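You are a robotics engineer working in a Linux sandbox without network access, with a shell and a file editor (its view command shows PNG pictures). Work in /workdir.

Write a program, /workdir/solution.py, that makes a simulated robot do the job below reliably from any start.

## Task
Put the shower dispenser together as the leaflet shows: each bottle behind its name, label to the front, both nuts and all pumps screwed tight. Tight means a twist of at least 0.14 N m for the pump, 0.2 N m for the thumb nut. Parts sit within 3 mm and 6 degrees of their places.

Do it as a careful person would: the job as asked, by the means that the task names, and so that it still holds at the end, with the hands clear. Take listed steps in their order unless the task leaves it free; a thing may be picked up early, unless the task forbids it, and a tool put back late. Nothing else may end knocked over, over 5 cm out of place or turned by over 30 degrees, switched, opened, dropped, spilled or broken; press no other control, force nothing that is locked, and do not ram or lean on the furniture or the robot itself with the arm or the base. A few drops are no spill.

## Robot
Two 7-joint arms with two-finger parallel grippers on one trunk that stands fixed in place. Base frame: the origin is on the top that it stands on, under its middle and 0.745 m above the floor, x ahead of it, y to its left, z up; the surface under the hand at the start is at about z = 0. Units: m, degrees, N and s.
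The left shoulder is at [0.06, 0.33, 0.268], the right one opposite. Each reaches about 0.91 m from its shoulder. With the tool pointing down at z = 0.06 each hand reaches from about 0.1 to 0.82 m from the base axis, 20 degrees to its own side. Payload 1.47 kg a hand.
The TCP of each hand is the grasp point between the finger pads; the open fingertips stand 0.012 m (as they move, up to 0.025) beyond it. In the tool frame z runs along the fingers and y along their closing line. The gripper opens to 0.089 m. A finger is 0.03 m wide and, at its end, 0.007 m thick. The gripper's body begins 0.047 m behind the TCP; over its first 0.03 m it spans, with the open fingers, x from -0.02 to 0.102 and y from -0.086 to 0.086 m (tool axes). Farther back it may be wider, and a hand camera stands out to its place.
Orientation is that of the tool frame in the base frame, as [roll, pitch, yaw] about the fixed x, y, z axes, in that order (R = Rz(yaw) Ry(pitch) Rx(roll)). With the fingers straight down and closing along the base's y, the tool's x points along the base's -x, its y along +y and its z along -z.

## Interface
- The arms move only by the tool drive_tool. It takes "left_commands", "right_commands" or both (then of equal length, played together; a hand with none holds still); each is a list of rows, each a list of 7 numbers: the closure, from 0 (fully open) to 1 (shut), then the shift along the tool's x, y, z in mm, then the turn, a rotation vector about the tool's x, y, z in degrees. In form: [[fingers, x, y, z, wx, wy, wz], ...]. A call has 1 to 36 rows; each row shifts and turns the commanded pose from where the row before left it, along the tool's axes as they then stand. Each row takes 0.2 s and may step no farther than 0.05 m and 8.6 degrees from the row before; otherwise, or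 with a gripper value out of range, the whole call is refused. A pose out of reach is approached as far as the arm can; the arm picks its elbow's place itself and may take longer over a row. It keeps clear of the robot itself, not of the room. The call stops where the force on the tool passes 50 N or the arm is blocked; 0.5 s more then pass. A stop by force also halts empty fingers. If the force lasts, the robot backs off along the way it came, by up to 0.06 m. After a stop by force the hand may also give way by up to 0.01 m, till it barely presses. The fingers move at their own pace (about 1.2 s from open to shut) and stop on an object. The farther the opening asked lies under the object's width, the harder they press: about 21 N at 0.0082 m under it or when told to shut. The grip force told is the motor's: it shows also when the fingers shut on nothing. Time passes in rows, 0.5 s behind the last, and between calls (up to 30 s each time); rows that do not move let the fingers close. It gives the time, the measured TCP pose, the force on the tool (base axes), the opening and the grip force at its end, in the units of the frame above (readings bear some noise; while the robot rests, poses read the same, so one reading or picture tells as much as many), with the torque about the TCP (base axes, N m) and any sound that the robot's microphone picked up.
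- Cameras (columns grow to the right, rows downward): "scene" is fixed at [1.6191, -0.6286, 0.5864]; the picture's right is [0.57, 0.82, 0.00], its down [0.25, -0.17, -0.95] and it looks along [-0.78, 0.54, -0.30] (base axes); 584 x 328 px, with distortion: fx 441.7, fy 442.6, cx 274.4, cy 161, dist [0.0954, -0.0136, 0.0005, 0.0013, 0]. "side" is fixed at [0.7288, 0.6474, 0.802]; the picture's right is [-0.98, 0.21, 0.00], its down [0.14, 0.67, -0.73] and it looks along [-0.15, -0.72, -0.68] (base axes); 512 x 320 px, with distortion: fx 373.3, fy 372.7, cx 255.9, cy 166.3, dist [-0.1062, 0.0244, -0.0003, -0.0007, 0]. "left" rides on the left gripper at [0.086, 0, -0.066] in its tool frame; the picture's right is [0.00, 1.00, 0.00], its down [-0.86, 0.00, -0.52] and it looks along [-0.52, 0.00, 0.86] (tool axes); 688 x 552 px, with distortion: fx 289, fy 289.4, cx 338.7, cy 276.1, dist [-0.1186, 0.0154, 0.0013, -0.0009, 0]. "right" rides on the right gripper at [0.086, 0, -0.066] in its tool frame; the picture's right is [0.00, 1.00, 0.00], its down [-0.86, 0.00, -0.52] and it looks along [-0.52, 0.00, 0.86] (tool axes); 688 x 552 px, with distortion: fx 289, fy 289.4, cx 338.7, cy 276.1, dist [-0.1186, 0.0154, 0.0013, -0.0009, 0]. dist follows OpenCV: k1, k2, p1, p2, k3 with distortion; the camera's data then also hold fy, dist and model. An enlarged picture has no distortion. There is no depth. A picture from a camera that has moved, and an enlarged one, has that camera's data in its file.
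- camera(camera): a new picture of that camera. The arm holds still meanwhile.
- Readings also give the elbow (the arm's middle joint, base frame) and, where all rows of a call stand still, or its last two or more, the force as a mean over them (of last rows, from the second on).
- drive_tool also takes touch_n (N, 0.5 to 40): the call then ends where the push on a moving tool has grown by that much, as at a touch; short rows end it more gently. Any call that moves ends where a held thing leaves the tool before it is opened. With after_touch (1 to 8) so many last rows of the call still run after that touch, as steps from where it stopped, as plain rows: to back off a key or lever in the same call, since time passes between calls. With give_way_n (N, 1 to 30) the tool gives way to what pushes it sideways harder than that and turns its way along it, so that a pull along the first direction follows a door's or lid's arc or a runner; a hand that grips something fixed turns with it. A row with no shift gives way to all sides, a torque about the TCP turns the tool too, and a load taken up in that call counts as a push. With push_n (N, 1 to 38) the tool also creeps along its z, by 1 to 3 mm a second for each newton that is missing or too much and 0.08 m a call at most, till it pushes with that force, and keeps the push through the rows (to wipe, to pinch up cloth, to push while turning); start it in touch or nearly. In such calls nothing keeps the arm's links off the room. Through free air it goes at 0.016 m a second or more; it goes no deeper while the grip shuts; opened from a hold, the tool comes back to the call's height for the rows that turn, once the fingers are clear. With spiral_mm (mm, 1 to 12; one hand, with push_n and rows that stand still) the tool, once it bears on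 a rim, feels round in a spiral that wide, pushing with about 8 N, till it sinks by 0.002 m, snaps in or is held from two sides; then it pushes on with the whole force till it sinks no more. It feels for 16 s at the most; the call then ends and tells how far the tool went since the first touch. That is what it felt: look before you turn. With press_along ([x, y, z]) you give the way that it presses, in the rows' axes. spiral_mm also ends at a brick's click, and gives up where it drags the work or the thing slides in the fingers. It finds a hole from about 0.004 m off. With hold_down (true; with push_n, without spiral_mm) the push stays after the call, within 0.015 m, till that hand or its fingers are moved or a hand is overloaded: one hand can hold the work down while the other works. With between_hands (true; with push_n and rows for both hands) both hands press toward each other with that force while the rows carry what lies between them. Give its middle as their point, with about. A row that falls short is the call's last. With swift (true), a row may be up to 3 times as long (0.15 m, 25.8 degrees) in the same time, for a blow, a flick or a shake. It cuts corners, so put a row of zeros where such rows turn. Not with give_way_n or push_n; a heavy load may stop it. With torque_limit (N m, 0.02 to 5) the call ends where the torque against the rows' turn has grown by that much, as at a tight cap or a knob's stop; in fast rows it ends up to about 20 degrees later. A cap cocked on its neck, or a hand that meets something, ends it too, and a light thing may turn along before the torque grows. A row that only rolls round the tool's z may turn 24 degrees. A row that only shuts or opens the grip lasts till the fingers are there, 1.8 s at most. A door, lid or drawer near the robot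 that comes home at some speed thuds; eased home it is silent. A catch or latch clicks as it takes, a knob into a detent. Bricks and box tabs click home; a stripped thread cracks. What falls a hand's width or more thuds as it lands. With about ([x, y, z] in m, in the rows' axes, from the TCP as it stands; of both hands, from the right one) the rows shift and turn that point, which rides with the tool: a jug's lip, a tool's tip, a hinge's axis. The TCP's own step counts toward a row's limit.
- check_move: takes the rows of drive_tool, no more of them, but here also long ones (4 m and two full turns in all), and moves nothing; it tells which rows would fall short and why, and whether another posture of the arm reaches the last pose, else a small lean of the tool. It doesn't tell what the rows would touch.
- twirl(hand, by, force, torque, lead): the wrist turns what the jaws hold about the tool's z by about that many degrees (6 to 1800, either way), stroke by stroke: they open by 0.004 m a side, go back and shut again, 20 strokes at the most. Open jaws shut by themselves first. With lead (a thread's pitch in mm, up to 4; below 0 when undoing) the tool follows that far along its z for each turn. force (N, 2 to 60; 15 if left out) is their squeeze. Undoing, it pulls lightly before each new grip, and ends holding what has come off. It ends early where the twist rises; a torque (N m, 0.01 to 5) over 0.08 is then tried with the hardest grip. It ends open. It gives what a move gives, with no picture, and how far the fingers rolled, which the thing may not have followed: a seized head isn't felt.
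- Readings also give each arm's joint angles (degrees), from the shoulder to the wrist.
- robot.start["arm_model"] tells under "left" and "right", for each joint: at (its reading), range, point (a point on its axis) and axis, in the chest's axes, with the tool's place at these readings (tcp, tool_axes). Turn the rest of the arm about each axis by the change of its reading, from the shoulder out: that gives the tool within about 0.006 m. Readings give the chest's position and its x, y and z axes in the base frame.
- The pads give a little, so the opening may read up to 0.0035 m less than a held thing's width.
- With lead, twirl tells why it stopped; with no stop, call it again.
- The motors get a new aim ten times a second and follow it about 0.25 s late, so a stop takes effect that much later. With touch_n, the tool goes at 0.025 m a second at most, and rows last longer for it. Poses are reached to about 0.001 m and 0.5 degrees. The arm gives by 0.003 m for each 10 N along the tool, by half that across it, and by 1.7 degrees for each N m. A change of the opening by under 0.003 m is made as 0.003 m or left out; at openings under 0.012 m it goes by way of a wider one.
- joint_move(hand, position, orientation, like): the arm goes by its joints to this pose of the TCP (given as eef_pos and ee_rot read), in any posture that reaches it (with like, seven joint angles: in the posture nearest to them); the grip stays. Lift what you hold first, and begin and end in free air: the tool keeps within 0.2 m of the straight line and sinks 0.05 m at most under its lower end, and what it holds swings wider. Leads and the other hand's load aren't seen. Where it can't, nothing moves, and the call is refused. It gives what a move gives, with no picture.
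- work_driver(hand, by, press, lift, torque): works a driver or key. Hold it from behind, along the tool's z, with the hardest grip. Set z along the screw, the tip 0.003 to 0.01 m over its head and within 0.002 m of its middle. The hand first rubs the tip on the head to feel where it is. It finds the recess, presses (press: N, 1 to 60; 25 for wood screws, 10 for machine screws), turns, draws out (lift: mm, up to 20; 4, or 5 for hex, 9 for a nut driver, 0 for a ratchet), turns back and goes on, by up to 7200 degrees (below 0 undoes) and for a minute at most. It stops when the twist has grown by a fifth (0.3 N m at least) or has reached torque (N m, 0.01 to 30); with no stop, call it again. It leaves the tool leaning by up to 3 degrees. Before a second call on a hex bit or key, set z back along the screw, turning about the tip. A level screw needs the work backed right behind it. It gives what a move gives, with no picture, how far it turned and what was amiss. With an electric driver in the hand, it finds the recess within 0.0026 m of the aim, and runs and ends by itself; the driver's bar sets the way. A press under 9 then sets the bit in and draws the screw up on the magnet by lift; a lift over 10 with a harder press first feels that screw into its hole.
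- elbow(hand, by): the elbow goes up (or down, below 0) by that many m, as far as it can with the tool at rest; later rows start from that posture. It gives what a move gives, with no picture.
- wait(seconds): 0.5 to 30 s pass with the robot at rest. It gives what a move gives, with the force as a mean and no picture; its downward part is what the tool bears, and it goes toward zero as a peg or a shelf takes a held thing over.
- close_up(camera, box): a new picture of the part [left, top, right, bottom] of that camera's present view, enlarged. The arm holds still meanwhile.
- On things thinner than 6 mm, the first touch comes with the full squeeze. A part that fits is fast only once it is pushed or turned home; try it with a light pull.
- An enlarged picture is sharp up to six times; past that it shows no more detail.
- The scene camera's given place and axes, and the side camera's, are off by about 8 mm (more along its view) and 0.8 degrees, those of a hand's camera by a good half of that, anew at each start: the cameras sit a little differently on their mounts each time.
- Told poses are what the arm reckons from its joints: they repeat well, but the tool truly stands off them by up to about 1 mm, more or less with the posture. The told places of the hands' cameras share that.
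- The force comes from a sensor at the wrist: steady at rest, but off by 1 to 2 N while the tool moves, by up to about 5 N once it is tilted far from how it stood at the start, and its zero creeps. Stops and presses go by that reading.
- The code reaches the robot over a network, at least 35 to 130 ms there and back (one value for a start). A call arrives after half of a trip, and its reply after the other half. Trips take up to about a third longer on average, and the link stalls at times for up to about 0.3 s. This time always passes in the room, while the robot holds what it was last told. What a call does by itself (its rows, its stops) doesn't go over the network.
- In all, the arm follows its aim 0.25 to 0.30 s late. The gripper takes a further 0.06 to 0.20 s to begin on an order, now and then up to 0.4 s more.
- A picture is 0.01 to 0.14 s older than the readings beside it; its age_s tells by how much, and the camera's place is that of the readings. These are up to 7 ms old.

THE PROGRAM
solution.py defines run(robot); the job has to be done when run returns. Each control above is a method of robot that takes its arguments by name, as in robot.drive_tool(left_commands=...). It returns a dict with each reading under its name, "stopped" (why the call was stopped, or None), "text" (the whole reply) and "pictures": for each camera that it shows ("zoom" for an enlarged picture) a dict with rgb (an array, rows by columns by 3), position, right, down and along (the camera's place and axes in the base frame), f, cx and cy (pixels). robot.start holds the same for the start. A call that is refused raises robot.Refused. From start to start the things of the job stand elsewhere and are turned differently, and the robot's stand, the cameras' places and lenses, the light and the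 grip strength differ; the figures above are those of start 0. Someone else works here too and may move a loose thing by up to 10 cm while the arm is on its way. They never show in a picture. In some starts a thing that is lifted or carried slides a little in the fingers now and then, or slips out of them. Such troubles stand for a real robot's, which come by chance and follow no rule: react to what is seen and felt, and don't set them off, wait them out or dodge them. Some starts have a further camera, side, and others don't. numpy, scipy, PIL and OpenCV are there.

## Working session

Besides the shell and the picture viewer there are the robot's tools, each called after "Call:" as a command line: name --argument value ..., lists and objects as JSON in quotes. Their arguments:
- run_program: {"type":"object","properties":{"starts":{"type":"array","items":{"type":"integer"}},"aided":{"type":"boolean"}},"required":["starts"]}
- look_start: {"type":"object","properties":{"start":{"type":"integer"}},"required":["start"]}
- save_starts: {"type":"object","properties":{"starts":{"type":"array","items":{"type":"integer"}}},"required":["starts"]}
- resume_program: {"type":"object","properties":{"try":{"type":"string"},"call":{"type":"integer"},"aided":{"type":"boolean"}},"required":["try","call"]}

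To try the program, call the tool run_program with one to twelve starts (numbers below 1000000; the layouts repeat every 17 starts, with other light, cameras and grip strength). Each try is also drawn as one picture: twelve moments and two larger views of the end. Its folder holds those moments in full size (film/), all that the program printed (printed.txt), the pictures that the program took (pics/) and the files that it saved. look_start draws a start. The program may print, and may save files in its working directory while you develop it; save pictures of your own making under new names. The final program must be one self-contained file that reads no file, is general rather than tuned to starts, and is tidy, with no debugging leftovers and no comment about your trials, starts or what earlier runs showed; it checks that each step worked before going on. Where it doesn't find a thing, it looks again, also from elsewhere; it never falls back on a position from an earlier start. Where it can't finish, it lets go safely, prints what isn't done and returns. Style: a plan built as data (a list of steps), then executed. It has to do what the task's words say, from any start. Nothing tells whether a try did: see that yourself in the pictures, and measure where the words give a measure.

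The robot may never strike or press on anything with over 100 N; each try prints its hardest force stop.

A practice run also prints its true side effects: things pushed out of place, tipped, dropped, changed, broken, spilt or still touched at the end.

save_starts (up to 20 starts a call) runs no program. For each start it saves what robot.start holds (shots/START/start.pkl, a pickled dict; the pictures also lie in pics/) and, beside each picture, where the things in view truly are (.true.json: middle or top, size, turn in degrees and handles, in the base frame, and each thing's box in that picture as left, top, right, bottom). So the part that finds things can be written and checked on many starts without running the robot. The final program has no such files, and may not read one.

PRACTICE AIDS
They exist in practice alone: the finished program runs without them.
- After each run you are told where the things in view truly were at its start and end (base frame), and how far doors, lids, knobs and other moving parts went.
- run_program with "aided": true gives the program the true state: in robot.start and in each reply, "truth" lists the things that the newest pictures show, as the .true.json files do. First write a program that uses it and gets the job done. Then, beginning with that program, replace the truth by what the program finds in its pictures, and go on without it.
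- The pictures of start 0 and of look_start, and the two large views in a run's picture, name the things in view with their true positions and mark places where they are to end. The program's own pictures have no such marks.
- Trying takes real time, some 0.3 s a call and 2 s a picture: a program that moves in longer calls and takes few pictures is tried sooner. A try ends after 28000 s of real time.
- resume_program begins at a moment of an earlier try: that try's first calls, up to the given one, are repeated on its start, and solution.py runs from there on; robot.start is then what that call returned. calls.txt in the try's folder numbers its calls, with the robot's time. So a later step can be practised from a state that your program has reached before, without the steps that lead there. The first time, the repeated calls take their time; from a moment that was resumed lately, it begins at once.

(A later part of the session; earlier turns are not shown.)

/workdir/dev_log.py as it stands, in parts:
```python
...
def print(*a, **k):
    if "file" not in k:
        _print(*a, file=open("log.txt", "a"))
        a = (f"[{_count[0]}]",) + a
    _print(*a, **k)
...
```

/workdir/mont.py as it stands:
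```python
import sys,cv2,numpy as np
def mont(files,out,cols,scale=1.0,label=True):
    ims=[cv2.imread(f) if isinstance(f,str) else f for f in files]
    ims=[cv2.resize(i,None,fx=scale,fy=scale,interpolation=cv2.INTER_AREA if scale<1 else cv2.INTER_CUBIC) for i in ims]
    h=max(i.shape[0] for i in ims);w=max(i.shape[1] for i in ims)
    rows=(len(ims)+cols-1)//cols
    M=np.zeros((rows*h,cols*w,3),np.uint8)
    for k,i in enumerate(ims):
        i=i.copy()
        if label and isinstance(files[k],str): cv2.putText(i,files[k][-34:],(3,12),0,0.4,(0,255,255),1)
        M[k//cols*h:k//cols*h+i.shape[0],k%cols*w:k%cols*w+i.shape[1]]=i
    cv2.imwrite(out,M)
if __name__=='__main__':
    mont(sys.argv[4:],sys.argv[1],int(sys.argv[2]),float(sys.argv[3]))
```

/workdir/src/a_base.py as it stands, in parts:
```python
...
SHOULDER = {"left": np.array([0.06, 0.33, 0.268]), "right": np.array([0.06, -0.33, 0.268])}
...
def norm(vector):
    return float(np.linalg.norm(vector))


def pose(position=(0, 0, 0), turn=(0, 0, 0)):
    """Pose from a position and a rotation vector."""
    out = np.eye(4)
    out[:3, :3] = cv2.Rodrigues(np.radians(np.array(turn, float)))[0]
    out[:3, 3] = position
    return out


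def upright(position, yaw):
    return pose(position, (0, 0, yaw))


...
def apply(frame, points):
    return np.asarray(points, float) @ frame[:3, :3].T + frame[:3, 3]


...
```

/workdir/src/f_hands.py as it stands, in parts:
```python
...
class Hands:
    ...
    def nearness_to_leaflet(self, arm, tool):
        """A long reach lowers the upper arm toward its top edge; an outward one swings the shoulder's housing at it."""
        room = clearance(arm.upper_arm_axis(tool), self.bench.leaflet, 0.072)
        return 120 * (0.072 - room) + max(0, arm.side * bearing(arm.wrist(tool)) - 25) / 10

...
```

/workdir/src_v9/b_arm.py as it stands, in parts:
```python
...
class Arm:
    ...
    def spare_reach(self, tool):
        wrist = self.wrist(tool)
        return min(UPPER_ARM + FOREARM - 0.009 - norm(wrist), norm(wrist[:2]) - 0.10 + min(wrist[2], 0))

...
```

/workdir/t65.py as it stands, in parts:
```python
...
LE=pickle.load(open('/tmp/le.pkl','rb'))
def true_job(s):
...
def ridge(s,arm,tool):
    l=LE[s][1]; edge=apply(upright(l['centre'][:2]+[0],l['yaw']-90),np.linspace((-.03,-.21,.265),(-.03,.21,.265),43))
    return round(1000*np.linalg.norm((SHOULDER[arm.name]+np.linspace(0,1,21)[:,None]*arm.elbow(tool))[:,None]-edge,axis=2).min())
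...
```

```bash
cd /workdir; cat t70.py; echo ------; cat t71.py; echo ------; cat t77.py; echo -----; cat t11.py; echo ----; cat vh.py
```

```text
from vh import *
import sys
runs=sorted(glob.glob('runs/037_*')+glob.glob('runs/042_*')+glob.glob('runs/046_*'))
for rn in runs:
    r=Run(rn.split('/')[1]) if False else None
    try: r=Run(rn)
    except Exception as e:
        try: r=Run(rn.split('/')[1])
        except Exception as e: print(rn,'no log'); continue
    L=open(rn+'/log.txt').read().split('\n')
    i=[k for k,l in enumerate(L) if 'STEP look the work' in l]
    if not i: continue
    cs=[int(l.split()[0]) for l in L[i[0]:] if ' camera ' in l][:4]
    views=[r.view(c) for c in cs]; b=r.bench(cs[0])
    m=fit(views,dict.fromkeys(b.parts.values(),(0.003,0.003,0.002,0,0,3)),b.known)
    print(rn[5:],[round(x,2) for x in m.values()],[ (err(p.frame,b.goal(p))[[0,1,2,5]]).round(1).tolist() for p in list(b.parts.values())[:3]])
------
from vh import *
import sys
rn=sys.argv[1]
r=Run(rn)
L=open('runs/'+rn+'/log.txt').read().split('\n')
i=[k for k,l in enumerate(L) if 'STEP look the work' in l]
cs=[int(l.split()[0]) for l in L[i[0]:] if ' camera ' in l][:4]
views=[r.view(c) for c in cs]; b=r.bench(cs[0])
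ims=[draw(v,list(b.parts.values())[:3],b.known,scale=2,box=640) for v in views]
cv2.imwrite('v/insp.png',np.vstack([np.hstack(ims[:2]),np.hstack(ims[2:])]))
------
"""replay of the pump/nut/bottle/bar finding; prints margins"""
from t65 import *
def load(rn):
    R=Run(rn); cs=[c for c in R.L if 'look_around' in R.L[c]['tag']]
    first=R.tagged('take')[0]; last=R.L[first]; cs=[c for c in cs if c<first]; views=[R.view(c) for c in cs]
    for v in views:
        h=v.d['cam']; l=last['lens'][h]+[np.eye(4)]; v.lens.frame=np.array(l[0]); v.lens.board=np.array(l[1]); v.offset.frame=np.array(l[2]); v.renew()
    return R,views,R.bench(first)
def num(rn): return int(rn.split('start')[1].split('_')[0])
RUNS=list({num(r):r[5:] for r in sorted(glob.glob('runs/0*')) if len(glob.glob(r+'/pics/*'))>100 and '045_start109' not in r}.values())
def true_parts(s):
    return true_job(s%17).bench
if __name__=='__main__':
  for rn in RUNS[int(sys.argv[1])::2]:
    R,views,B=load(rn); T=true_parts(num(rn)); out=[]
    board=apply(B.holder.frame,pairs(np.linspace(-.09,.18,12),np.linspace(-.35,.35,30),0))
    gains=[np.median(sample(v.rgb,v.pixels(board))[in_sight(v,board,[])].mean(1))/v.lens.board.mean() for v in views[:16]]
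    pcs=[np.percentile(v.rgb[v.clear>0],65)/v.lens.board.mean() for v in views[:16]]
    pv=views[8:12]
    for n in PUMPS:
        q=replace(B.parts[n],frame=T.parts[n].frame); m=fit(pv,{q:STANDING},[B.holder])[q]; l=likeness(pv,q,q.frame[None],[B.holder])[0]
        f=q.frame; turn_to_nozzle(q,pv); e1=heading(inverse(f)@q.frame); turn_to_nozzle(q,views); e2=heading(inverse(f)@q.frame)
        out.append(f'{m:.2f}+{l:.2f} {e1:.0f}/{e2:.0f}')
    print(rn,num(rn)%17,len(views),' | '.join(out),'gain',np.round([min(gains),max(gains)],2).tolist(),'p65/gain',np.round(np.percentile(np.divide(pcs,gains),[0,50,100]),2).tolist(),flush=True)
-----
"""planner offline: staged fall states from logs"""
from vh import *
import pickle
class Rob:
    start=pickle.load(open('/workdir/shots/0/start.pkl','rb')); Refused=Exception
LE=pickle.load(open('/tmp/le.pkl','rb'))
def true_leaflet(B,s):
    t=LE[s%17][1]
    if not t['tilt'] and not os.environ.get('OLD'):
        B.leaflet=solids('leaflet',upright((*t['centre'][:2],0),t['yaw']-90)@pose((.0965,0,.006),(0,-30,0))); B.fixtures=B.fixtures[:2]+B.leaflet+B.fixtures[4:]
def job_at(R,c):
    J=Job.__new__(Job); J.link=Link(Rob); B=J.bench=R.bench(c); J.hands=Hands(J.link,B)
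    B0=R.bench(R.tagged('take')[0]); f=B.holder.frame
    for n,p in B.parts.items(): p.home=B0.parts[n].frame
    B.fixtures=[Box(f,(-1,-1,-.1),(1,1,-BOARD_TOP)),Box(f,(-.1,-.36,-.1),(.19,.36,0)),Box(f,(-.5,-.27,0),(-.125,.4,.2)),Box(f,(-.5,-.27,0),(-.19,.4,.28))]
    true_leaflet(B,int(R.name.split('start')[1].split('_')[0]))
    first,_,last=(B.parts[n].home[:3,3] for n in PUMPS); middle,line=(first+last)/2-UP*RACK_TOP,last-first
    B.rack.frame=upright(middle,bearing(line)+90); B.fixtures+=solids("bar rest",B.parts["locking bar"].home)
    return J
def say(J,p,g):
    if g is None: return 'NONE'
    k=p.frame@g.hold; a=g.arm
    dirn=lambda t: round(wrap(np.degrees(np.arctan2(t[1,2],t[0,2]))-a.azimuth(t[:3,3])))
    return f"{a.name[0]} cost {g.cost:.1f} goal tilt {tilt(g.goal):.0f} at {(inverse(J.bench.holder.frame)@g.goal)[:2,3]*1000} lean {leant(k):.0f}@{dirn(k)}->{leant(g.place):.0f}@{dirn(g.place)} spare {a.spare_reach(k):.2f} {a.spare_reach(g.place):.2f}"
def chain(J,p,verbose=True):
    H=J.hands
    for i in range(7):
        t0=time.process_time(); g=H.best_grasp(p,J.bench.next_places(p))
        if g and not fallen(p):
            if verbose: print('    final',say(J,p,g))
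            return i
        if not g or g.cost>EASY: g=H.shifting_grasp(p,g.cost-2 if g else np.inf) or g
        if verbose: print('   ',say(J,p,g),g and g.width,round(time.process_time()-t0),'s')
        if g is None and H.leeway<.006 and not J.bench.under_rack(p): H.leeway+=.003; continue
        if g is None: return -1
        p.frame=g.goal; H.leeway=0
    return -1
if __name__=='__main__':
  for run,name,c in [('026_start0','hand soap bottle',97),('026_start0','thumb nut 1',151),('026_start0','pump 1',283),('026_start3','shower gel bottle',93),('026_start3','thumb nut 1',158),('026_start3','pump 3',377),('026_start6','pump 2',258),('026_start8','thumb nut 2',186),('026_start8','pump 1',220),('026_start10','shampoo bottle',70),('026_start10','shower gel bottle',136),('026_start10','hand soap bottle',157),('026_start10','thumb nut 1',239)]:
    R=Run(run); c=min(k for k in R.L if k>=c); J=job_at(R,c); p=J.bench.parts[name]
    print(run,name,(inverse(J.bench.holder.frame)@p.frame)[:3,3]*1000,round(tilt(p.frame))); chain(J,p)
----
"""offline harness: loads sources, rebuilds Views and bench state from saved runs (020+)"""
import re,json,glob,os,sys,types,time,numpy as np,cv2,dd
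sys.modules['vhG']=types.ModuleType('vhG'); G=sys.modules['vhG'].__dict__
for f in sorted(glob.glob('/workdir/src/[a-g]_*.py')): exec(compile(open(f).read(),f,'exec'),G)
globals().update({k:v for k,v in G.items() if not k.startswith('__')})
np.set_printoptions(precision=1,suppress=True,linewidth=200)
def true_frame(t):
    c=np.array(t["centre"],float); yaw=t["yaw"]-90; z=t["foot_top_z"][0]
    if t["name"]=="pump": return upright((c[0],c[1],t["foot_top_z"][1]-PUMP_TOP),yaw)@pose((-0.0077,0,0))
    return upright((c[0],c[1],z),yaw)
class FArm: pass
class Run:
    def __init__(s,run):
        s.name=run; s.L={d['call']:d for d in dd.load(run)}; s._v={}
    def view(s,c):
        if c not in s._v:
            d=s.L[c]; h=d['cam']; a=FArm(); st=d['state']; a.lens=Lens(); a.lens.frame=np.array(d['lens'][h][0]); a.lens.board=np.array(d['lens'][h][1])
            a.offset=Offset(); a.offset.frame=np.array((d['lens'][h]+[np.eye(4)])[2])
            a.tool=a.offset.frame@pose(st[h+'_eef_pos'],Rotation.from_euler('xyz',st[h+'_ee_rot'],degrees=True).as_rotvec(degrees=True)); a.opening=st[h+'_opening']
            pic=dd.pic(d['file']); v=View(pic,a); v.raw=pic['rgb']; v.tool=a.tool; v.d=d; s._v[c]=v
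        return s._v[c]
    def views(s,a,b): return [s.view(c) for c in s.L if a<=c<=b]
    def tagged(s,t): return [c for c,d in s.L.items() if t in d['tag']]
    def bench(s,c):
        d=s.L[c]; b=Bench(); b.pockets=d['pockets']
        for n,f in d['parts'].items(): (b.holder if n=='holder' else b.parts[n]).frame=np.array(f)
        return b
    def truth(s,c,name): return [t for t in s.L[c]['truth'] or [] if t['name'] in name]
def err(f,t):
    d=inverse(t)@f; return np.r_[d[:3,3]*1000,turn_of(d)]
def draw(view,parts,scene=(),scale=2,box=None,reach=3,found=True):
    im=cv2.resize(view.raw[:,:,::-1],None,fx=scale,fy=scale,interpolation=cv2.INTER_CUBIC)
    allp=[]
    for p in parts:
        e=Edges(view,p,scene,reach); allp+=[view.pixels(apply(p.frame,[HEARTS.get(p.kind,(0,0,0))]))[0]]
        for px,n,m,w in zip(e.pixels,e.normals,e.miss,e.weight):
            q=(px+.5)*scale-.5; cv2.circle(im,tuple(int(x) for x in np.round(q*8)),8,(0,255,255),-1,cv2.LINE_AA,3)
            if w>.3 and found:
                q=(px+n*m+.5)*scale-.5; cv2.circle(im,tuple(int(x) for x in np.round(q*8)),6,(0,0,255),-1,cv2.LINE_AA,3)
    if box and len(allp):
        c=np.clip(np.mean(allp,0)*scale,box//2,np.array(im.shape[1::-1])-box//2).astype(int); im=im[c[1]-box//2:c[1]+box//2,c[0]-box//2:c[0]+box//2]
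    return im
```

```bash
cd /workdir; cat dev_log.py; echo -----; cat dev_noscrew.py; echo ----; cat lg.sh; ls runs | tail -40; df -h /workdir | tail -1
```

```text
# ==== dev only
import json as _json, traceback as _tb, time as _time, sys as _sys, pickle as _pk
_count = [0]; _truth = [None]; _job = [None]
_act = Link.act
def _callers():
    f = _sys._getframe(2); out = []
    while f:
        if f.f_code.co_name not in ("look", "_logged", "run", "act", "wrapped"): out.append(f.f_code.co_name)
        if len(out) == 2: break
        f = f.f_back
    return "<".join(out)
def _logged(self, control, **arguments):
    _count[0] += 1
    log = open("log.txt", "a")
    try:
        r = _act(self, control, **arguments)
    except Setback as s:
        print(_count[0], control, "REFUSED", s, file=log); raise
    h = arguments.get("hand") or arguments.get("camera") or ("left" if "left_commands" in arguments else "right")
    if r.get("pictures"):
        tag = _callers(); _truth[0] = r.get("truth")
        b = _job[0].bench
        with open("truth.jsonl", "a") as f:
            f.write(_json.dumps({"call": _count[0], "tag": tag, "cams": list(r["pictures"]), "cam": h, "truth": r.get("truth"),
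                "state": {k: v for k, v in self.state.items() if k.startswith(h)},
                "lens": {a.name: [a.lens.frame, a.lens.board, a.offset.frame] for a in _job[0].hands.arms},
                "parts": {p.name: p.frame for p in b.known}, "pockets": b.pockets}, default=lambda o: np.asarray(o).tolist()) + "\n")
        print(_count[0], control, h, tag, file=log)
    elif h + "_eef_pos" in r:
        ex = [x for x in r["text"].split("\n") if not x.startswith(("t:", "left_", "right_", "chest", "left joints", "right joints"))]
        rows = arguments.get(h + "_commands", [])
        opts = {k: (np.round(np.array(v, float), 2).tolist()) for k, v in arguments.items() if not k.endswith("_commands") and k not in ("hand", "position", "orientation", "like")}
        print(_count[0], "%.0f" % r.get("t", 0), h[0], control[:5], len(rows), opts or "", r[h + "_eef_pos"], r[h + "_ee_rot"], "F", r[h + "_contact_force"], "M", r[h + "_moment"],
              "op", r[h + "_opening"], r[h + "_finger_force"], "j", [round(x) for x in r[h + "_joint angles"]][::2], " | ".join(ex), file=log)
        if "leant" in r["text"] or "thud" in r["text"] or "crack" in r["text"]: print("NOTE", " | ".join(ex)[:150])
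    return r
Link.act = _logged
_print = print
def print(*a, **k):
    if "file" not in k:
        _print(*a, file=open("log.txt", "a"))
        a = (f"[{_count[0]}]",) + a
    _print(*a, **k)
def _note(*a): _print("  #", *a, file=open("log.txt", "a"))
def _d(a, b):
    d = inverse(a) @ b; return np.round(np.r_[d[:3, 3] * 1000, turn_of(d)], 1).tolist()
_fit = fit; _last = [None]
def fit(*a, **k):
    r = _fit(*a, **k); _last[0] = {p.name: round(m, 2) for p, m in r.items()}; return r
def _wrap(cls, name, part_of):
    inner = getattr(cls, name)
    def wrapped(self, *a, **k):
        p = part_of(self, a); before = p.frame
        try: r = inner(self, *a, **k)
        except Setback: _note(name, p.name, "SETBACK", _last[0]); raise
        _note(name, p.name, r if r is None or isinstance(r, (bool, np.bool_)) else round(r, 2), _last[0],
              _d(before, p.frame) if before is not None and p.frame is not None else None if p.frame is None else ("at", _d(self.holder.frame, p.frame)))
        return r
    setattr(cls, name, wrapped)
_wrap(Bench, "recheck", lambda s, a: a[0]); _wrap(Bench, "in_fingers", lambda s, a: a[0]); _wrap(Bench, "find", lambda s, a: a[0])
_wrap(Bench, "follow_holder", lambda s, a: s.holder); _wrap(Bench, "follow_neck", lambda s, a: s.bottle_under(a[0])); _wrap(Bench, "calibrate", lambda s, a: s.holder)
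_init = Job.__init__
def _i(self, robot): _job[0] = self; _init(self, robot)
Job.__init__ = _i
def _titled(title, action):
    def go(job, *a):
        _note("STEP", title); action(job, *a)
        if title.startswith("screw"): _note("turned", round(job.bench.parts[a[0]].screwed))
    return go
PLAN = [(s[0], _titled(s[0], s[1]), *s[2:]) for s in PLAN]
_run = run
def run(robot):
    t0 = _time.time()
    try:
        _run(robot)
    except Exception:
        print(_tb.format_exc())
    b = _job[0].bench
    for p in b.known[1:]: _note("end", p.name, _d(b.holder.frame, p.frame))
    print("real time", round(_time.time() - t0), "cpu", round(_time.process_time()), "turned", [round(p.screwed) for p in b.parts.values() if p.screwed])
-----
PLAN = [s for s in PLAN if s[1] not in (Job.screw, Job.inspect)]
----
#!/bin/bash
# lg.sh rundir from to
awk -v a=$2 -v b=$3 '{ if ($1 ~ /^[0-9]+$/) n=$1; if (n>=a && n<=b) print }' runs/$1/log.txt | sed 's/; the commanded pose[^|]*//; s/the force on the tool changed by as much as was asked/TOUCH/; s/ hand)/)/' | cut -c1-${4:-330}
042_start61
042_start62
043_start63
043_start64
043_start66
043_start67
043_start69
043_start71
043_start77
043_start78
044_start63
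044_start66
044_start67
044_start71
044_start77
044_start8
045_start102
045_start103
045_start104
045_start107
045_start108
045_start109
045_start115
045_start116
046_start108
046_start109
046_start110
046_start111
046_start112
046_start113
046_start114
046_start60
047_start86
047_start87
047_start90
047_start91
047_start95
047_start96
047_start97
047_start99
/dev/vda        252G  5.0G   77G   7% /
```

```bash
cd /workdir; grep -n "leant" runs/047_start97/log.txt | cut -c1-300 | head; ./lg.sh 047_start97 1 60 210 | grep -v "^  #" | cut -c1-210
```

```text
32:NOTE the left upper arm leant on something, up to 7 N
33:26 56 l drive 9 {'swift': 1.0} [0.6871, 0.2364, 0.3195] [-179.9, 0.0, 36.6] F [-0.3, 0.2, 0.2] M [-0.04, -0.04, 0.0] op 0.0888 0.0 j [3, 10, -6, 48] the left upper arm leant on something, up to 7 N
1 2 l drive 2 {'swift': 1.0} [0.3638, 0.1447, 0.3407] [180.0, 0.0, 180.0] F [0.0, 0.0, 0.0] M [0.0, 0.01, 0.0] op 0.0888 0.0 j [58, -21, -9, -140] 
2 5 l joint 0  [0.2797, 0.3006, 0.4195] [180.0, 0.0, -7.8] F [-0.2, -0.1, 0.1] M [0.01, -0.03, 0.01] op 0.0888 0.1 j [8, 0, 0, 0] 
3 6 r drive 2 {'swift': 1.0} [0.5498, -0.3304, 0.3407] [179.9, 0.0, 179.9] F [0.3, -0.1, 0.2] M [0.01, 0.04, 0.0] op 0.0888 0.0 j [106, -81, -35, -154] 
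4 8 r joint 0  [0.3958, -0.0931, 0.3193] [179.9, 0.0, 169.9] F [0.1, 0.2, 0.2] M [-0.03, 0.0, 0.0] op 0.0888 0.1 j [52, -15, -4, -132] 
5 camera right look_from<look_around
6 11 r drive 8 {'swift': 1.0} [0.4182, 0.0446, 0.3205] [179.9, 0.2, 91.4] F [0.0, 0.1, -0.2] M [-0.02, 0.0, 0.01] op 0.0888 0.0 j [53, -7, 1, -46] 
7 camera right look_from<look_around
8 13 r drive 9 {'swift': 1.0} [0.4366, -0.0969, 0.3202] [-179.9, 0.1, -13.2] F [0.2, 0.1, 0.0] M [-0.02, 0.02, 0.0] op 0.0888 0.1 j [44, -11, -1, 46] 
9 camera right look_from<look_around
10 16 r drive 8 {'swift': 1.0} [0.4144, 0.0048, 0.3201] [179.9, -0.1, -91.4] F [0.2, 0.2, 0.0] M [-0.03, 0.02, 0.0] op 0.0888 0.0 j [45, -2, 0, 135] 
11 camera right look_from<look_around
12 17 r drive 2 {'swift': 1.0} [0.4144, 0.0046, 0.3202] [179.9, -0.1, -91.4] F [0.2, 0.0, 0.0] M [0.0, 0.02, 0.0] op 0.0888 0.0 j [45, -2, 0, 135] 
13 20 r joint 0  [0.2997, -0.4197, 0.3999] [179.9, -0.2, -20.7] F [0.0, 0.2, 0.0] M [-0.03, -0.01, 0.0] op 0.0888 0.1 j [-20, 0, 0, 1] 
14 21 l drive 2 {'swift': 1.0} [0.2799, 0.3005, 0.4197] [180.0, 0.0, -7.8] F [-0.2, -0.3, 0.1] M [0.04, -0.03, 0.01] op 0.0888 0.1 j [8, 0, 0, 0] 
15 25 l joint 0  [0.3971, 0.16, 0.3203] [179.8, -0.1, -161.5] F [-0.2, 0.1, 0.1] M [-0.02, -0.03, 0.01] op 0.0888 0.0 j [47, -16, -6, -129] 
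16 camera left look_from<look_around
17 27 l drive 8 {'swift': 1.0} [0.42, 0.0252, 0.3195] [-179.8, -0.1, -85.6] F [-0.1, 0.2, -0.1] M [-0.04, -0.02, 0.01] op 0.0888 0.1 j [44, -3, 0, -45] 
18 camera left look_from<look_around
19 30 l drive 9 {'swift': 1.0} [0.4352, 0.1698, 0.3199] [179.9, 0.2, 21.8] F [-0.2, 0.2, 0.0] M [-0.03, -0.03, 0.01] op 0.0888 0.1 j [28, -5, -1, 46] 
20 camera left look_from<look_around
21 32 l drive 8 {'swift': 1.0} [0.412, 0.0643, 0.3201] [179.6, 0.2, 97.6] F [-0.2, 0.1, 0.2] M [-0.02, -0.04, 0.01] op 0.0888 0.0 j [26, 10, 1, 134] 
22 camera left look_from<look_around
23 52 l drive 2 {'swift': 1.0} [0.4119, 0.0642, 0.3201] [179.6, 0.2, 97.5] F [-0.3, 0.0, 0.4] M [-0.01, -0.04, 0.01] op 0.0888 0.2 j [26, 10, 1, 134] 
24 54 l joint 0  [0.5995, 0.2548, 0.3202] [180.0, 0.0, 127.3] F [-0.2, 0.2, 0.3] M [-0.04, -0.02, 0.01] op 0.0888 0.0 j [11, -4, 1, 135] 
25 camera left look_from<look_around
NOTE the left upper arm leant on something, up to 7 N
26 56 l drive 9 {'swift': 1.0} [0.6871, 0.2364, 0.3195] [-179.9, 0.0, 36.6] F [-0.3, 0.2, 0.2] M [-0.04, -0.04, 0.0] op 0.0888 0.0 j [3, 10, -6, 48] the left upper arm leant on something, up to 7 N
27 camera left look_from<look_around
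28 60 l drive 9 {'swift': 1.0} [0.6662, 0.1434, 0.3199] [-179.9, 0.0, -62.4] F [-0.1, -0.1, 0.0] M [0.01, -0.01, 0.01] op 0.0888 0.0 j [5, 25, -16, -39] 
29 camera left look_from<look_around
30 62 l drive 9 {'swift': 1.0} [0.5787, 0.1596, 0.3196] [180.0, 0.1, -152.8] F [-0.3, 0.3, 0.2] M [-0.03, -0.04, 0.01] op 0.0888 0.0 j [-18, 44, -12, -126] 
31 camera left look_from<look_around
32 73 l drive 3 {'swift': 1.0} [0.5788, 0.1596, 0.3197] [-179.9, 0.1, -152.7] F [-0.1, 0.2, 0.2] M [-0.03, -0.02, 0.01] op 0.0888 0.0 j [-18, 44, -12, -126] 
33 76 l joint 0  [0.2797, 0.2998, 0.42] [-179.9, 0.0, -7.8] F [0.0, -0.3, 0.3] M [0.05, -0.01, 0.01] op 0.0888 0.1 j [7, 0, 0, 0] 
34 77 r drive 2 {'swift': 1.0} [0.2996, -0.42, 0.3998] [179.9, -0.2, -20.8] F [0.1, 0.0, 0.0] M [-0.02, 0.0, 0.0] op 0.0888 0.1 j [-20, 0, 0, 1] 
35 81 r joint 0  [0.2604, -0.2405, 0.3197] [-179.8, -0.1, -110.8] F [0.3, 0.0, 0.1] M [-0.01, 0.04, 0.01] op 0.0888 0.1 j [22, 2, 1, 133] 
36 camera right look_from<look_around
37 83 r drive 9 {'swift': 1.0} [0.3391, -0.1811, 0.3198] [-179.7, 0.3, -17.3] F [0.0, -0.1, 0.1] M [0.01, -0.01, 0.02] op 0.0888 0.1 j [49, -16, -8, 54] 
38 camera right look_from<look_around
39 86 r drive 10 {'swift': 1.0} [0.28, -0.1019, 0.3199] [180.0, 0.1, 90.9] F [-0.1, 0.1, 0.0] M [-0.03, -0.01, 0.02] op 0.0888 0.1 j [80, -25, -14, -30] 
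40 camera right look_from<look_around
41 89 r drive 9 {'swift': 1.0} [0.201, -0.1617, 0.3205] [179.9, 0.2, -175.1] F [0.3, 0.0, 0.1] M [-0.01, 0.05, 0.01] op 0.0888 0.0 j [103, -27, -25, -100] 
42 camera right look_from<look_around
43 93 r drive 2 {'swift': 1.0} [0.2011, -0.1616, 0.3205] [179.9, 0.2, -175.1] F [0.2, -0.2, 0.2] M [0.03, 0.03, 0.01] op 0.0888 0.1 j [103, -27, -25, -100] 
44 98 r joint 0  [0.2705, -0.2983, 0.3203] [-179.8, -0.1, -131.0] F [0.0, -0.1, -0.1] M [0.0, 0.0, 0.01] op 0.0888 0.1 j [2, 4, 3, 135] 
45 100 r drive 5  [0.2688, -0.2983, 0.2112] [179.9, 0.1, -130.4] F [0.0, 0.0, 0.2] M [-0.01, 0.0, 0.01] op 0.0888 0.0 j [3, 5, 4, 135] 
46 camera right look_from<look_at_front
47 132 r drive 10 {'swift': 1.0} [0.2809, -0.1803, 0.2137] [-179.9, 0.1, -12.0] F [0.0, 0.0, 0.0] M [0.0, -0.01, 0.02] op 0.05 0.2 j [43, -8, -6, 51] 
48 camera right take<fit_part
49 134 r drive 2  [0.2819, -0.1806, 0.2087] [-179.9, 0.1, -12.0] F [0.1, 0.0, -0.3] M [-0.01, 0.01, 0.02] op 0.05 0.0 j [43, -8, -6, 51] 
50 138 r drive 16 {'touch_n': 5.0} [0.2814, -0.181, 0.1384] [-179.9, 0.1, -12.0] F [0.0, -0.2, 0.2] M [0.02, 0.0, 0.01] op 0.05 0.1 j [42, -9, -6, 51] 
51 139 r drive 1  [0.2815, -0.1806, 0.1394] [-179.9, 0.0, -12.0] F [-0.5, -0.7, 2.9] M [-0.02, 0.04, 0.01] op 0.0232 22.2 j [42, -9, -6, 51] 
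52 140 r drive 4  [0.281, -0.1805, 0.1679] [-179.9, 0.1, -12.0] F [0.1, 0.1, -0.5] M [-0.04, 0.01, 0.0] op 0.0232 22.5 j [42, -8, -6, 51] 
53 145 r drive 20  [0.364, -0.0103, 0.2024] [-179.9, 0.3, -44.8] F [-0.2, 0.0, -0.3] M [-0.01, -0.03, 0.02] op 0.0232 22.2 j [39, 7, 1, 90] 
54 camera right look_at_load<seat
55 147 r drive 4  [0.3644, -0.0094, 0.1844] [-179.9, 0.3, -44.8] F [-0.2, 0.0, -0.6] M [-0.01, -0.03, 0.01] op 0.0232 21.8 j [39, 7, 1, 91] 
56 150 r drive 14 {'touch_n': 3.0} [0.3647, -0.0095, 0.1514] [-179.9, 0.3, -44.8] F [-0.1, -0.1, 0.7] M [0.0, -0.01, 0.02] op 0.0232 21.9 j [39, 7, 0, 91] stopped in row 14 (right): TOUCH
57 152 r drive 1  [0.3647, -0.0095, 0.1513] [-179.9, 0.3, -44.8] F [0.1, -0.1, 0.1] M [0.01, 0.01, 0.01] op 0.0356 0.1 j [39, 7, 0, 91] 
58 153 r drive 4  [0.3641, -0.0097, 0.2118] [-179.8, 0.3, -44.8] F [0.3, 0.1, 0.1] M [-0.02, 0.05, 0.01] op 0.0356 0.2 j [39, 8, 1, 90] 
59 camera right check<fit_part
60 156 r drive 6 {'swift': 1.0} [0.2425, -0.0518, 0.2133] [-179.9, -0.2, -32.3] F [-0.1, 0.2, -0.4] M [-0.04, -0.01, 0.0] op 0.0504 0.1 j [44, 12, 6, 84] 
```

```bash
cd /workdir; cat fk.py; cat t65.py; cat t76.py | head -40; grep -n "^2[4-9]\b\|^30\b" runs/047_start97/calls.txt | cut -c1-200
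```

```text
import pickle,numpy as np
from scipy.spatial.transform import Rotation as Rot
from scipy.optimize import least_squares
M=pickle.load(open('/workdir/shots/1/start.pkl','rb'))['arm_model']
def fk(h,q):
    m=M[h]; T=np.eye(4)
    for p,a,d in zip(m['point'],m['axis'],np.array(q)-m['at']):
        R=Rot.from_rotvec(np.array(a)/np.linalg.norm(a)*np.radians(d)).as_matrix(); X=np.eye(4); X[:3,:3]=R; X[:3,3]=p-R@p; T=T@X
    E=np.eye(4); E[:3,:3]=np.array(m['tool_axes']).T; E[:3,3]=m['tcp']
    T=T@E; T[2,3]+=.268; return T
def ik(h,T,j3,q0):
    def f(x):
        q=np.r_[x[:2],j3,x[2:]]; F=fk(h,q); return np.r_[(F[:3,3]-T[:3,3])*1000,Rot.from_matrix(F[:3,:3].T@T[:3,:3]).as_rotvec(degrees=True)]
    x=least_squares(f,np.delete(q0,2)).x; return np.r_[x[:2],j3,x[2:]]
if __name__=='__main__':
  for q0 in ([0,12,0,91,0,78,0],[0,40,0,130,0,90,0],[0,40,0,70,0,30,0],[0,-20,0,60,0,80,0]):
    q0=np.array(q0,float);T=fk('left',q0)
    for j3 in (25,45,70):
        q=ik('left',T,j3,q0); d=[fk('left',q0+(q-q0)*s)[:3,3]-T[:3,3] for s in np.linspace(0,1,11)]
        print(T[:3,3].round(2),j3,q.round(),(max(d,key=np.linalg.norm)*1000).round(1))
from t11 import *
LE=pickle.load(open('/tmp/le.pkl','rb'))
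def true_job(s):
    ts={json.dumps([t['name'],t['centre']]):t for f in glob.glob(f'shots/{s}/pics/*.true.json') for t in (lambda j: j if isinstance(j,list) else j.get('things',j))(json.load(open(f))) if 'centre' in t}.values()
    J=Job.__new__(Job); J.link=Link(Rob); B=J.bench=Bench(); J.hands=Hands(J.link,B); f=B.holder.frame=LE[s][0]
    get=lambda n,ax: sorted((true_frame(t) for t in ts if t['name']==n),key=lambda F:(inverse(f)@F)[ax,3])
    for n in (*BOTTLES,'locking bar'): B.parts[n].frame=get(n,0)[0]
    for n,F in zip(NUTS+PUMPS,get('thumb nut',1)+get('pump',0)): B.parts[n].frame=F
    for p in B.parts.values(): p.home=p.frame
    B.pockets=dict(zip(BOTTLES,POCKET_YS))
    B.fixtures=[Box(f,(-1,-1,-.1),(1,1,-BOARD_TOP)),Box(f,(-.1,-.36,-.1),(.19,.36,0)),Box(f,(-.5,-.27,0),(-.125,.4,.2)),Box(f,(-.5,-.27,0),(-.19,.4,.28))]
    true_leaflet(B,s)
    first,_,last=(B.parts[n].home[:3,3] for n in PUMPS); B.rack.frame=upright((first+last)/2-UP*RACK_TOP,bearing(last-first)+90); B.fixtures+=solids("bar rest",B.parts["locking bar"].home)
    return J
def ridge(s,arm,tool):
    l=LE[s][1]; edge=apply(upright(l['centre'][:2]+[0],l['yaw']-90),np.linspace((-.03,-.21,.265),(-.03,.21,.265),43))
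    return round(1000*np.linalg.norm((SHOULDER[arm.name]+np.linspace(0,1,21)[:,None]*arm.elbow(tool))[:,None]-edge,axis=2).min())
if __name__=='__main__':
  for s in range(17):
    res=[]
    for old in (0,0):
        J=true_job(s); B=J.bench; out=[]
        if old: B.leaflet_ridge=Box(np.eye(4),(5,5,5),(6,6,6))
        for p in B.parts.values():
            g=J.hands.best_grasp(p,[B.goal(p)])
            out.append('NONE' if not g else f"{g.arm.name[0]}{leant(g.place):.0f}:{min(ridge(s,g.arm,t) for t in (p.frame@g.hold,g.place))}"); p.frame=B.goal(p)
        res.append(out)
    print(s,' '.join(a if a==b else f'[{a}>{b}]' for a,b in zip(*res)))
from vh import *
from mont import mont
R=Run('047_start97'); first=R.tagged('take')[0]; last=R.L[first]; B=R.bench(first)
views=R.views(25,31)
for v in views:
    h=v.d['cam']; l=last['lens'][h]; v.lens.frame=np.array(l[0]); v.lens.board=np.array(l[1]); v.offset.frame=np.array(l[2]); v.renew()
P=[B.parts[n] for n in PUMPS]
print([ (round(fit(views,{q:STANDING},B.known)[q],2), likeness(views,q,q.frame[None],[]).round(2).tolist()) for q in P], views[0].lens.board)
ims=[draw(v,P,B.known,2,480) for v in views]
for v in views:
    v.raw=np.repeat((np.clip(v.map('black'),0,1)*255).astype(np.uint8)[...,None],3,2); ims.append(draw(v,P,B.known,2,480,found=False))
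mont(ims,'v/u.png',4)
24:24 53.9 s joint_move
25:25 54.0 s camera
26:26 56.5 s drive_tool
27:27 56.6 s camera
28:28 59.8 s drive_tool
29:29 59.9 s camera
30:30 62.4 s drive_tool
```

```bash
cd /workdir; cat > t79.py <<'E'
"""upper arm to leaflet ridge at the looking stands: real elbow vs nominal"""
from t65 import *
def num(rn): return int(rn.split('start')[1].split('_')[0])
rows=[]
for rn in sorted(glob.glob('runs/04[2-7]_*')+glob.glob('runs/03[6-9]_*')):
    s=num(rn)%17
    if LE[s][1]['tilt']: continue
    try: R=Run(rn[5:])
    except Exception: continue
    J=true_job(s); l=LE[s][1]; edge=apply(upright(l['centre'][:2]+[0],l['yaw']-90),np.linspace((-.03,-.21,.265),(-.03,.21,.265),43))
    for c,d in R.L.items():
        if 'look_from' not in d['tag']: continue
        h=d['cam']; st=d['state']; arm=[a for a in J.hands.arms if a.name==h][0]
        tool=pose(st[h+'_eef_pos'],Rotation.from_euler('xyz',st[h+'_ee_rot'],degrees=True).as_rotvec(degrees=True))
        real=1000*np.linalg.norm(np.linspace(SHOULDER[h],st[h+'_elbow'],21)[:,None]-edge,axis=2).min()
        rows.append((round(real),ridge(s,arm,tool),rn[5:],s,c,h,round(arm.spare_reach(tool),3),np.round(st[h+'_joint angles']).tolist(),round(J.hands.nearness_to_leaflet(arm,tool),1)))
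for r in sorted(rows)[:25]: print(r)
E
python t79.py
```

```text
(85, 85, '044_start77', 9, 348, 'left', 0.004, [38.0, 40.0, 11.0, 46.0, -7.0, 95.0, -42.0], 0.0)
(86, 86, '044_start77', 9, 296, 'left', 0.004, [40.0, 39.0, -5.0, 46.0, 4.0, 95.0, -46.0], 0.0)
(86, 90, '044_start77', 9, 298, 'left', 0.006, [40.0, 40.0, -23.0, 47.0, 15.0, 95.0, 39.0], 0.0)
(87, 87, '043_start77', 9, 200, 'left', 0.005, [31.0, 39.0, 9.0, 47.0, -5.0, 94.0, -43.0], 0.0)
(87, 87, '044_start77', 9, 211, 'left', 0.004, [31.0, 39.0, 5.0, 46.0, -3.0, 95.0, -44.0], 0.0)
(87, 87, '044_start77', 9, 281, 'left', 0.004, [21.0, 41.0, 27.0, 45.0, -18.0, 96.0, -38.0], 0.0)
(87, 87, '044_start77', 9, 320, 'left', 0.004, [33.0, 39.0, 1.0, 46.0, -1.0, 95.0, -45.0], 0.0)
(88, 87, '044_start77', 9, 376, 'left', 0.005, [21.0, 41.0, 28.0, 46.0, -18.0, 96.0, -38.0], 0.0)
(88, 88, '044_start77', 9, 346, 'left', 0.005, [33.0, 39.0, -7.0, 46.0, 4.0, 94.0, 43.0], 0.0)
(88, 89, '043_start77', 9, 220, 'left', 0.008, [40.0, 38.0, -7.0, 49.0, 4.0, 94.0, -47.0], 0.0)
(88, 90, '044_start77', 9, 213, 'left', 0.004, [32.0, 40.0, -14.0, 46.0, 9.0, 95.0, 41.0], 0.0)
(88, 90, '044_start77', 9, 322, 'left', 0.004, [32.0, 40.0, -13.0, 45.0, 9.0, 95.0, 42.0], 0.0)
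(88, 92, '043_start77', 9, 222, 'left', 0.008, [40.0, 39.0, -25.0, 49.0, 15.0, 95.0, 39.0], 0.0)
(88, 93, '043_start63', 12, 428, 'left', 0.004, [44.0, 44.0, -37.0, 44.0, 25.0, 98.0, 36.0], 0.0)
(88, 93, '043_start63', 12, 429, 'left', 0.004, [44.0, 44.0, -37.0, 44.0, 25.0, 98.0, 36.0], 0.0)
(90, 90, '044_start77', 9, 187, 'left', 0.009, [36.0, 37.0, 2.0, 50.0, -1.0, 93.0, -44.0], 0.0)
(90, 90, '046_start113', 11, 120, 'left', 0.02, [21.0, 44.0, 1.0, 58.0, -1.0, 79.0, -48.0], 0.0)
(90, 90, '046_start113', 11, 121, 'left', 0.02, [21.0, 44.0, 1.0, 58.0, -1.0, 79.0, -48.0], 0.0)
(90, 92, '043_start63', 12, 425, 'left', 0.005, [50.0, 40.0, -20.0, 46.0, 13.0, 95.0, -50.0], 0.0)
(90, 92, '043_start63', 12, 426, 'left', 0.005, [50.0, 40.0, -20.0, 46.0, 13.0, 95.0, -50.0], 0.0)
(91, 89, '044_start77', 9, 279, 'left', 0.003, [19.0, 40.0, 13.0, 45.0, -8.0, 96.0, 48.0], 0.0)
(91, 90, '044_start77', 9, 374, 'left', 0.004, [19.0, 40.0, 14.0, 45.0, -9.0, 96.0, 49.0], 0.0)
(91, 91, '044_start77', 9, 392, 'left', 0.01, [36.0, 36.0, -3.0, 51.0, 2.0, 93.0, -46.0], 0.0)
(91, 93, '043_start77', 9, 198, 'left', 0.006, [28.0, 38.0, -9.0, 48.0, 6.0, 94.0, 43.0], 0.0)
(91, 93, '044_start77', 9, 189, 'left', 0.009, [35.0, 37.0, -13.0, 50.0, 8.0, 93.0, 42.0], 0.0)
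```

```bash
cd /workdir; cat >> t79.py <<'E'
print()
for r in rows:
    if r[3] in (6,12) and r[5]=='left' and 22<r[4]<36: print(r)
E
python t79.py | tail -n +26; grep -l "leant" runs/04*/log.txt runs/03[6-9]*/log.txt; grep -h "leant" runs/046*/log.txt runs/042*/log.txt runs/037*/log.txt | grep -v NOTE| cut -c1-250
```

```text
(162, 162, '036_start23', 6, 25, 'left', 0.084, [18.0, 14.0, 0.0, 85.0, 0.0, 81.0, -135.0], 0.0)
(117, 118, '036_start23', 6, 27, 'left', 0.005, [22.0, 39.0, -9.0, 47.0, 6.0, 95.0, -48.0], 0.0)
(116, 120, '036_start23', 6, 29, 'left', 0.005, [19.0, 40.0, -23.0, 46.0, 15.0, 96.0, 39.0], 0.0)
(159, 163, '036_start23', 6, 31, 'left', 0.082, [43.0, 18.0, -43.0, 84.0, 12.0, 83.0, 127.0], 0.0)
(163, 163, '042_start57', 6, 24, 'left', 0.085, [9.0, 13.0, -1.0, 86.0, 0.0, 81.0, 135.0], 0.0)
(122, 122, '042_start57', 6, 26, 'left', 0.007, [4.0, 38.0, 10.0, 49.0, -6.0, 94.0, 47.0], 0.0)
(121, 122, '042_start57', 6, 28, 'left', 0.009, [5.0, 39.0, 24.0, 50.0, -15.0, 94.0, -39.0], 0.0)
(162, 163, '042_start57', 6, 30, 'left', 0.086, [-18.0, 17.0, 44.0, 86.0, -12.0, 82.0, -127.0], 0.0)
(128, 128, '043_start63', 12, 25, 'left', 0.082, [17.0, 14.0, 0.0, 85.0, 0.0, 82.0, -135.0], 0.0)
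(101, 102, '043_start63', 12, 27, 'left', 0.008, [22.0, 37.0, -9.0, 50.0, 6.0, 93.0, -47.0], 0.0)
(102, 107, '043_start63', 12, 29, 'left', 0.009, [20.0, 38.0, -24.0, 50.0, 14.0, 94.0, 39.0], 0.0)
(126, 130, '043_start63', 12, 31, 'left', 0.085, [43.0, 17.0, -42.0, 86.0, 11.0, 82.0, 127.0], 0.0)
(129, 129, '044_start63', 12, 25, 'left', 0.084, [18.0, 13.0, 0.0, 85.0, 0.0, 82.0, -135.0], 0.0)
(100, 101, '044_start63', 12, 27, 'left', 0.008, [22.0, 38.0, -10.0, 49.0, 6.0, 94.0, -47.0], 0.0)
(101, 106, '044_start63', 12, 29, 'left', 0.008, [20.0, 39.0, -24.0, 49.0, 15.0, 94.0, 39.0], 0.0)
(126, 130, '044_start63', 12, 31, 'left', 0.085, [44.0, 17.0, -44.0, 85.0, 12.0, 82.0, 127.0], 0.0)
(162, 162, '045_start108', 6, 25, 'left', 0.08, [12.0, 14.0, -4.0, 84.0, 1.0, 82.0, 134.0], 0.0)
(117, 116, '045_start108', 6, 27, 'left', 0.003, [6.0, 40.0, 6.0, 45.0, -4.0, 95.0, 47.0], 0.0)
(115, 116, '045_start108', 6, 29, 'left', 0.004, [8.0, 41.0, 21.0, 45.0, -14.0, 96.0, -40.0], 0.0)
(161, 161, '045_start108', 6, 31, 'left', 0.081, [-15.0, 18.0, 41.0, 84.0, -12.0, 83.0, -127.0], 0.0)
(162, 163, '046_start108', 6, 25, 'left', 0.082, [9.0, 14.0, -2.0, 84.0, 1.0, 82.0, 134.0], 0.0)
(123, 122, '046_start108', 6, 27, 'left', 0.008, [4.0, 38.0, 8.0, 49.0, -6.0, 93.0, 47.0], 0.0)
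(119, 120, '046_start108', 6, 29, 'left', 0.007, [6.0, 39.0, 23.0, 48.0, -15.0, 95.0, -39.0], 0.0)
(161, 162, '046_start108', 6, 31, 'left', 0.082, [-18.0, 18.0, 44.0, 84.0, -12.0, 83.0, -127.0], 0.0)
(128, 128, '046_start114', 12, 25, 'left', 0.081, [17.0, 14.0, 1.0, 84.0, -0.0, 82.0, -135.0], 0.0)
(100, 101, '046_start114', 12, 27, 'left', 0.007, [22.0, 38.0, -9.0, 48.0, 5.0, 94.0, -47.0], 0.0)
(101, 105, '046_start114', 12, 29, 'left', 0.007, [20.0, 40.0, -23.0, 48.0, 14.0, 94.0, 39.0], 0.0)
(125, 130, '046_start114', 12, 31, 'left', 0.083, [43.0, 18.0, -43.0, 84.0, 12.0, 83.0, 127.0], 0.0)
(163, 163, '047_start91', 6, 25, 'left', 0.084, [9.0, 14.0, -1.0, 85.0, 0.0, 82.0, 135.0], 0.0)
(123, 122, '047_start91', 6, 27, 'left', 0.007, [4.0, 38.0, 9.0, 49.0, -6.0, 94.0, 47.0], 0.0)
(120, 121, '047_start91', 6, 29, 'left', 0.008, [6.0, 39.0, 24.0, 48.0, -15.0, 95.0, -38.0], 0.0)
(162, 162, '047_start91', 6, 31, 'left', 0.083, [-18.0, 18.0, 45.0, 84.0, -13.0, 83.0, -126.0], 0.0)
(130, 130, '047_start97', 12, 25, 'left', 0.084, [11.0, 13.0, -4.0, 85.0, 1.0, 82.0, 135.0], 0.0)
(107, 105, '047_start97', 12, 27, 'left', 0.007, [3.0, 38.0, 10.0, 48.0, -6.0, 94.0, 48.0], 0.0)
(102, 101, '047_start97', 12, 29, 'left', 0.007, [5.0, 40.0, 25.0, 48.0, -16.0, 95.0, -39.0], 0.0)
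(131, 128, '047_start97', 12, 31, 'left', 0.083, [-18.0, 18.0, 44.0, 85.0, -12.0, 82.0, -126.0], 0.0)
runs/043_start63/log.txt
runs/043_start67/log.txt
runs/047_start97/log.txt
runs/036_start19/log.txt
```

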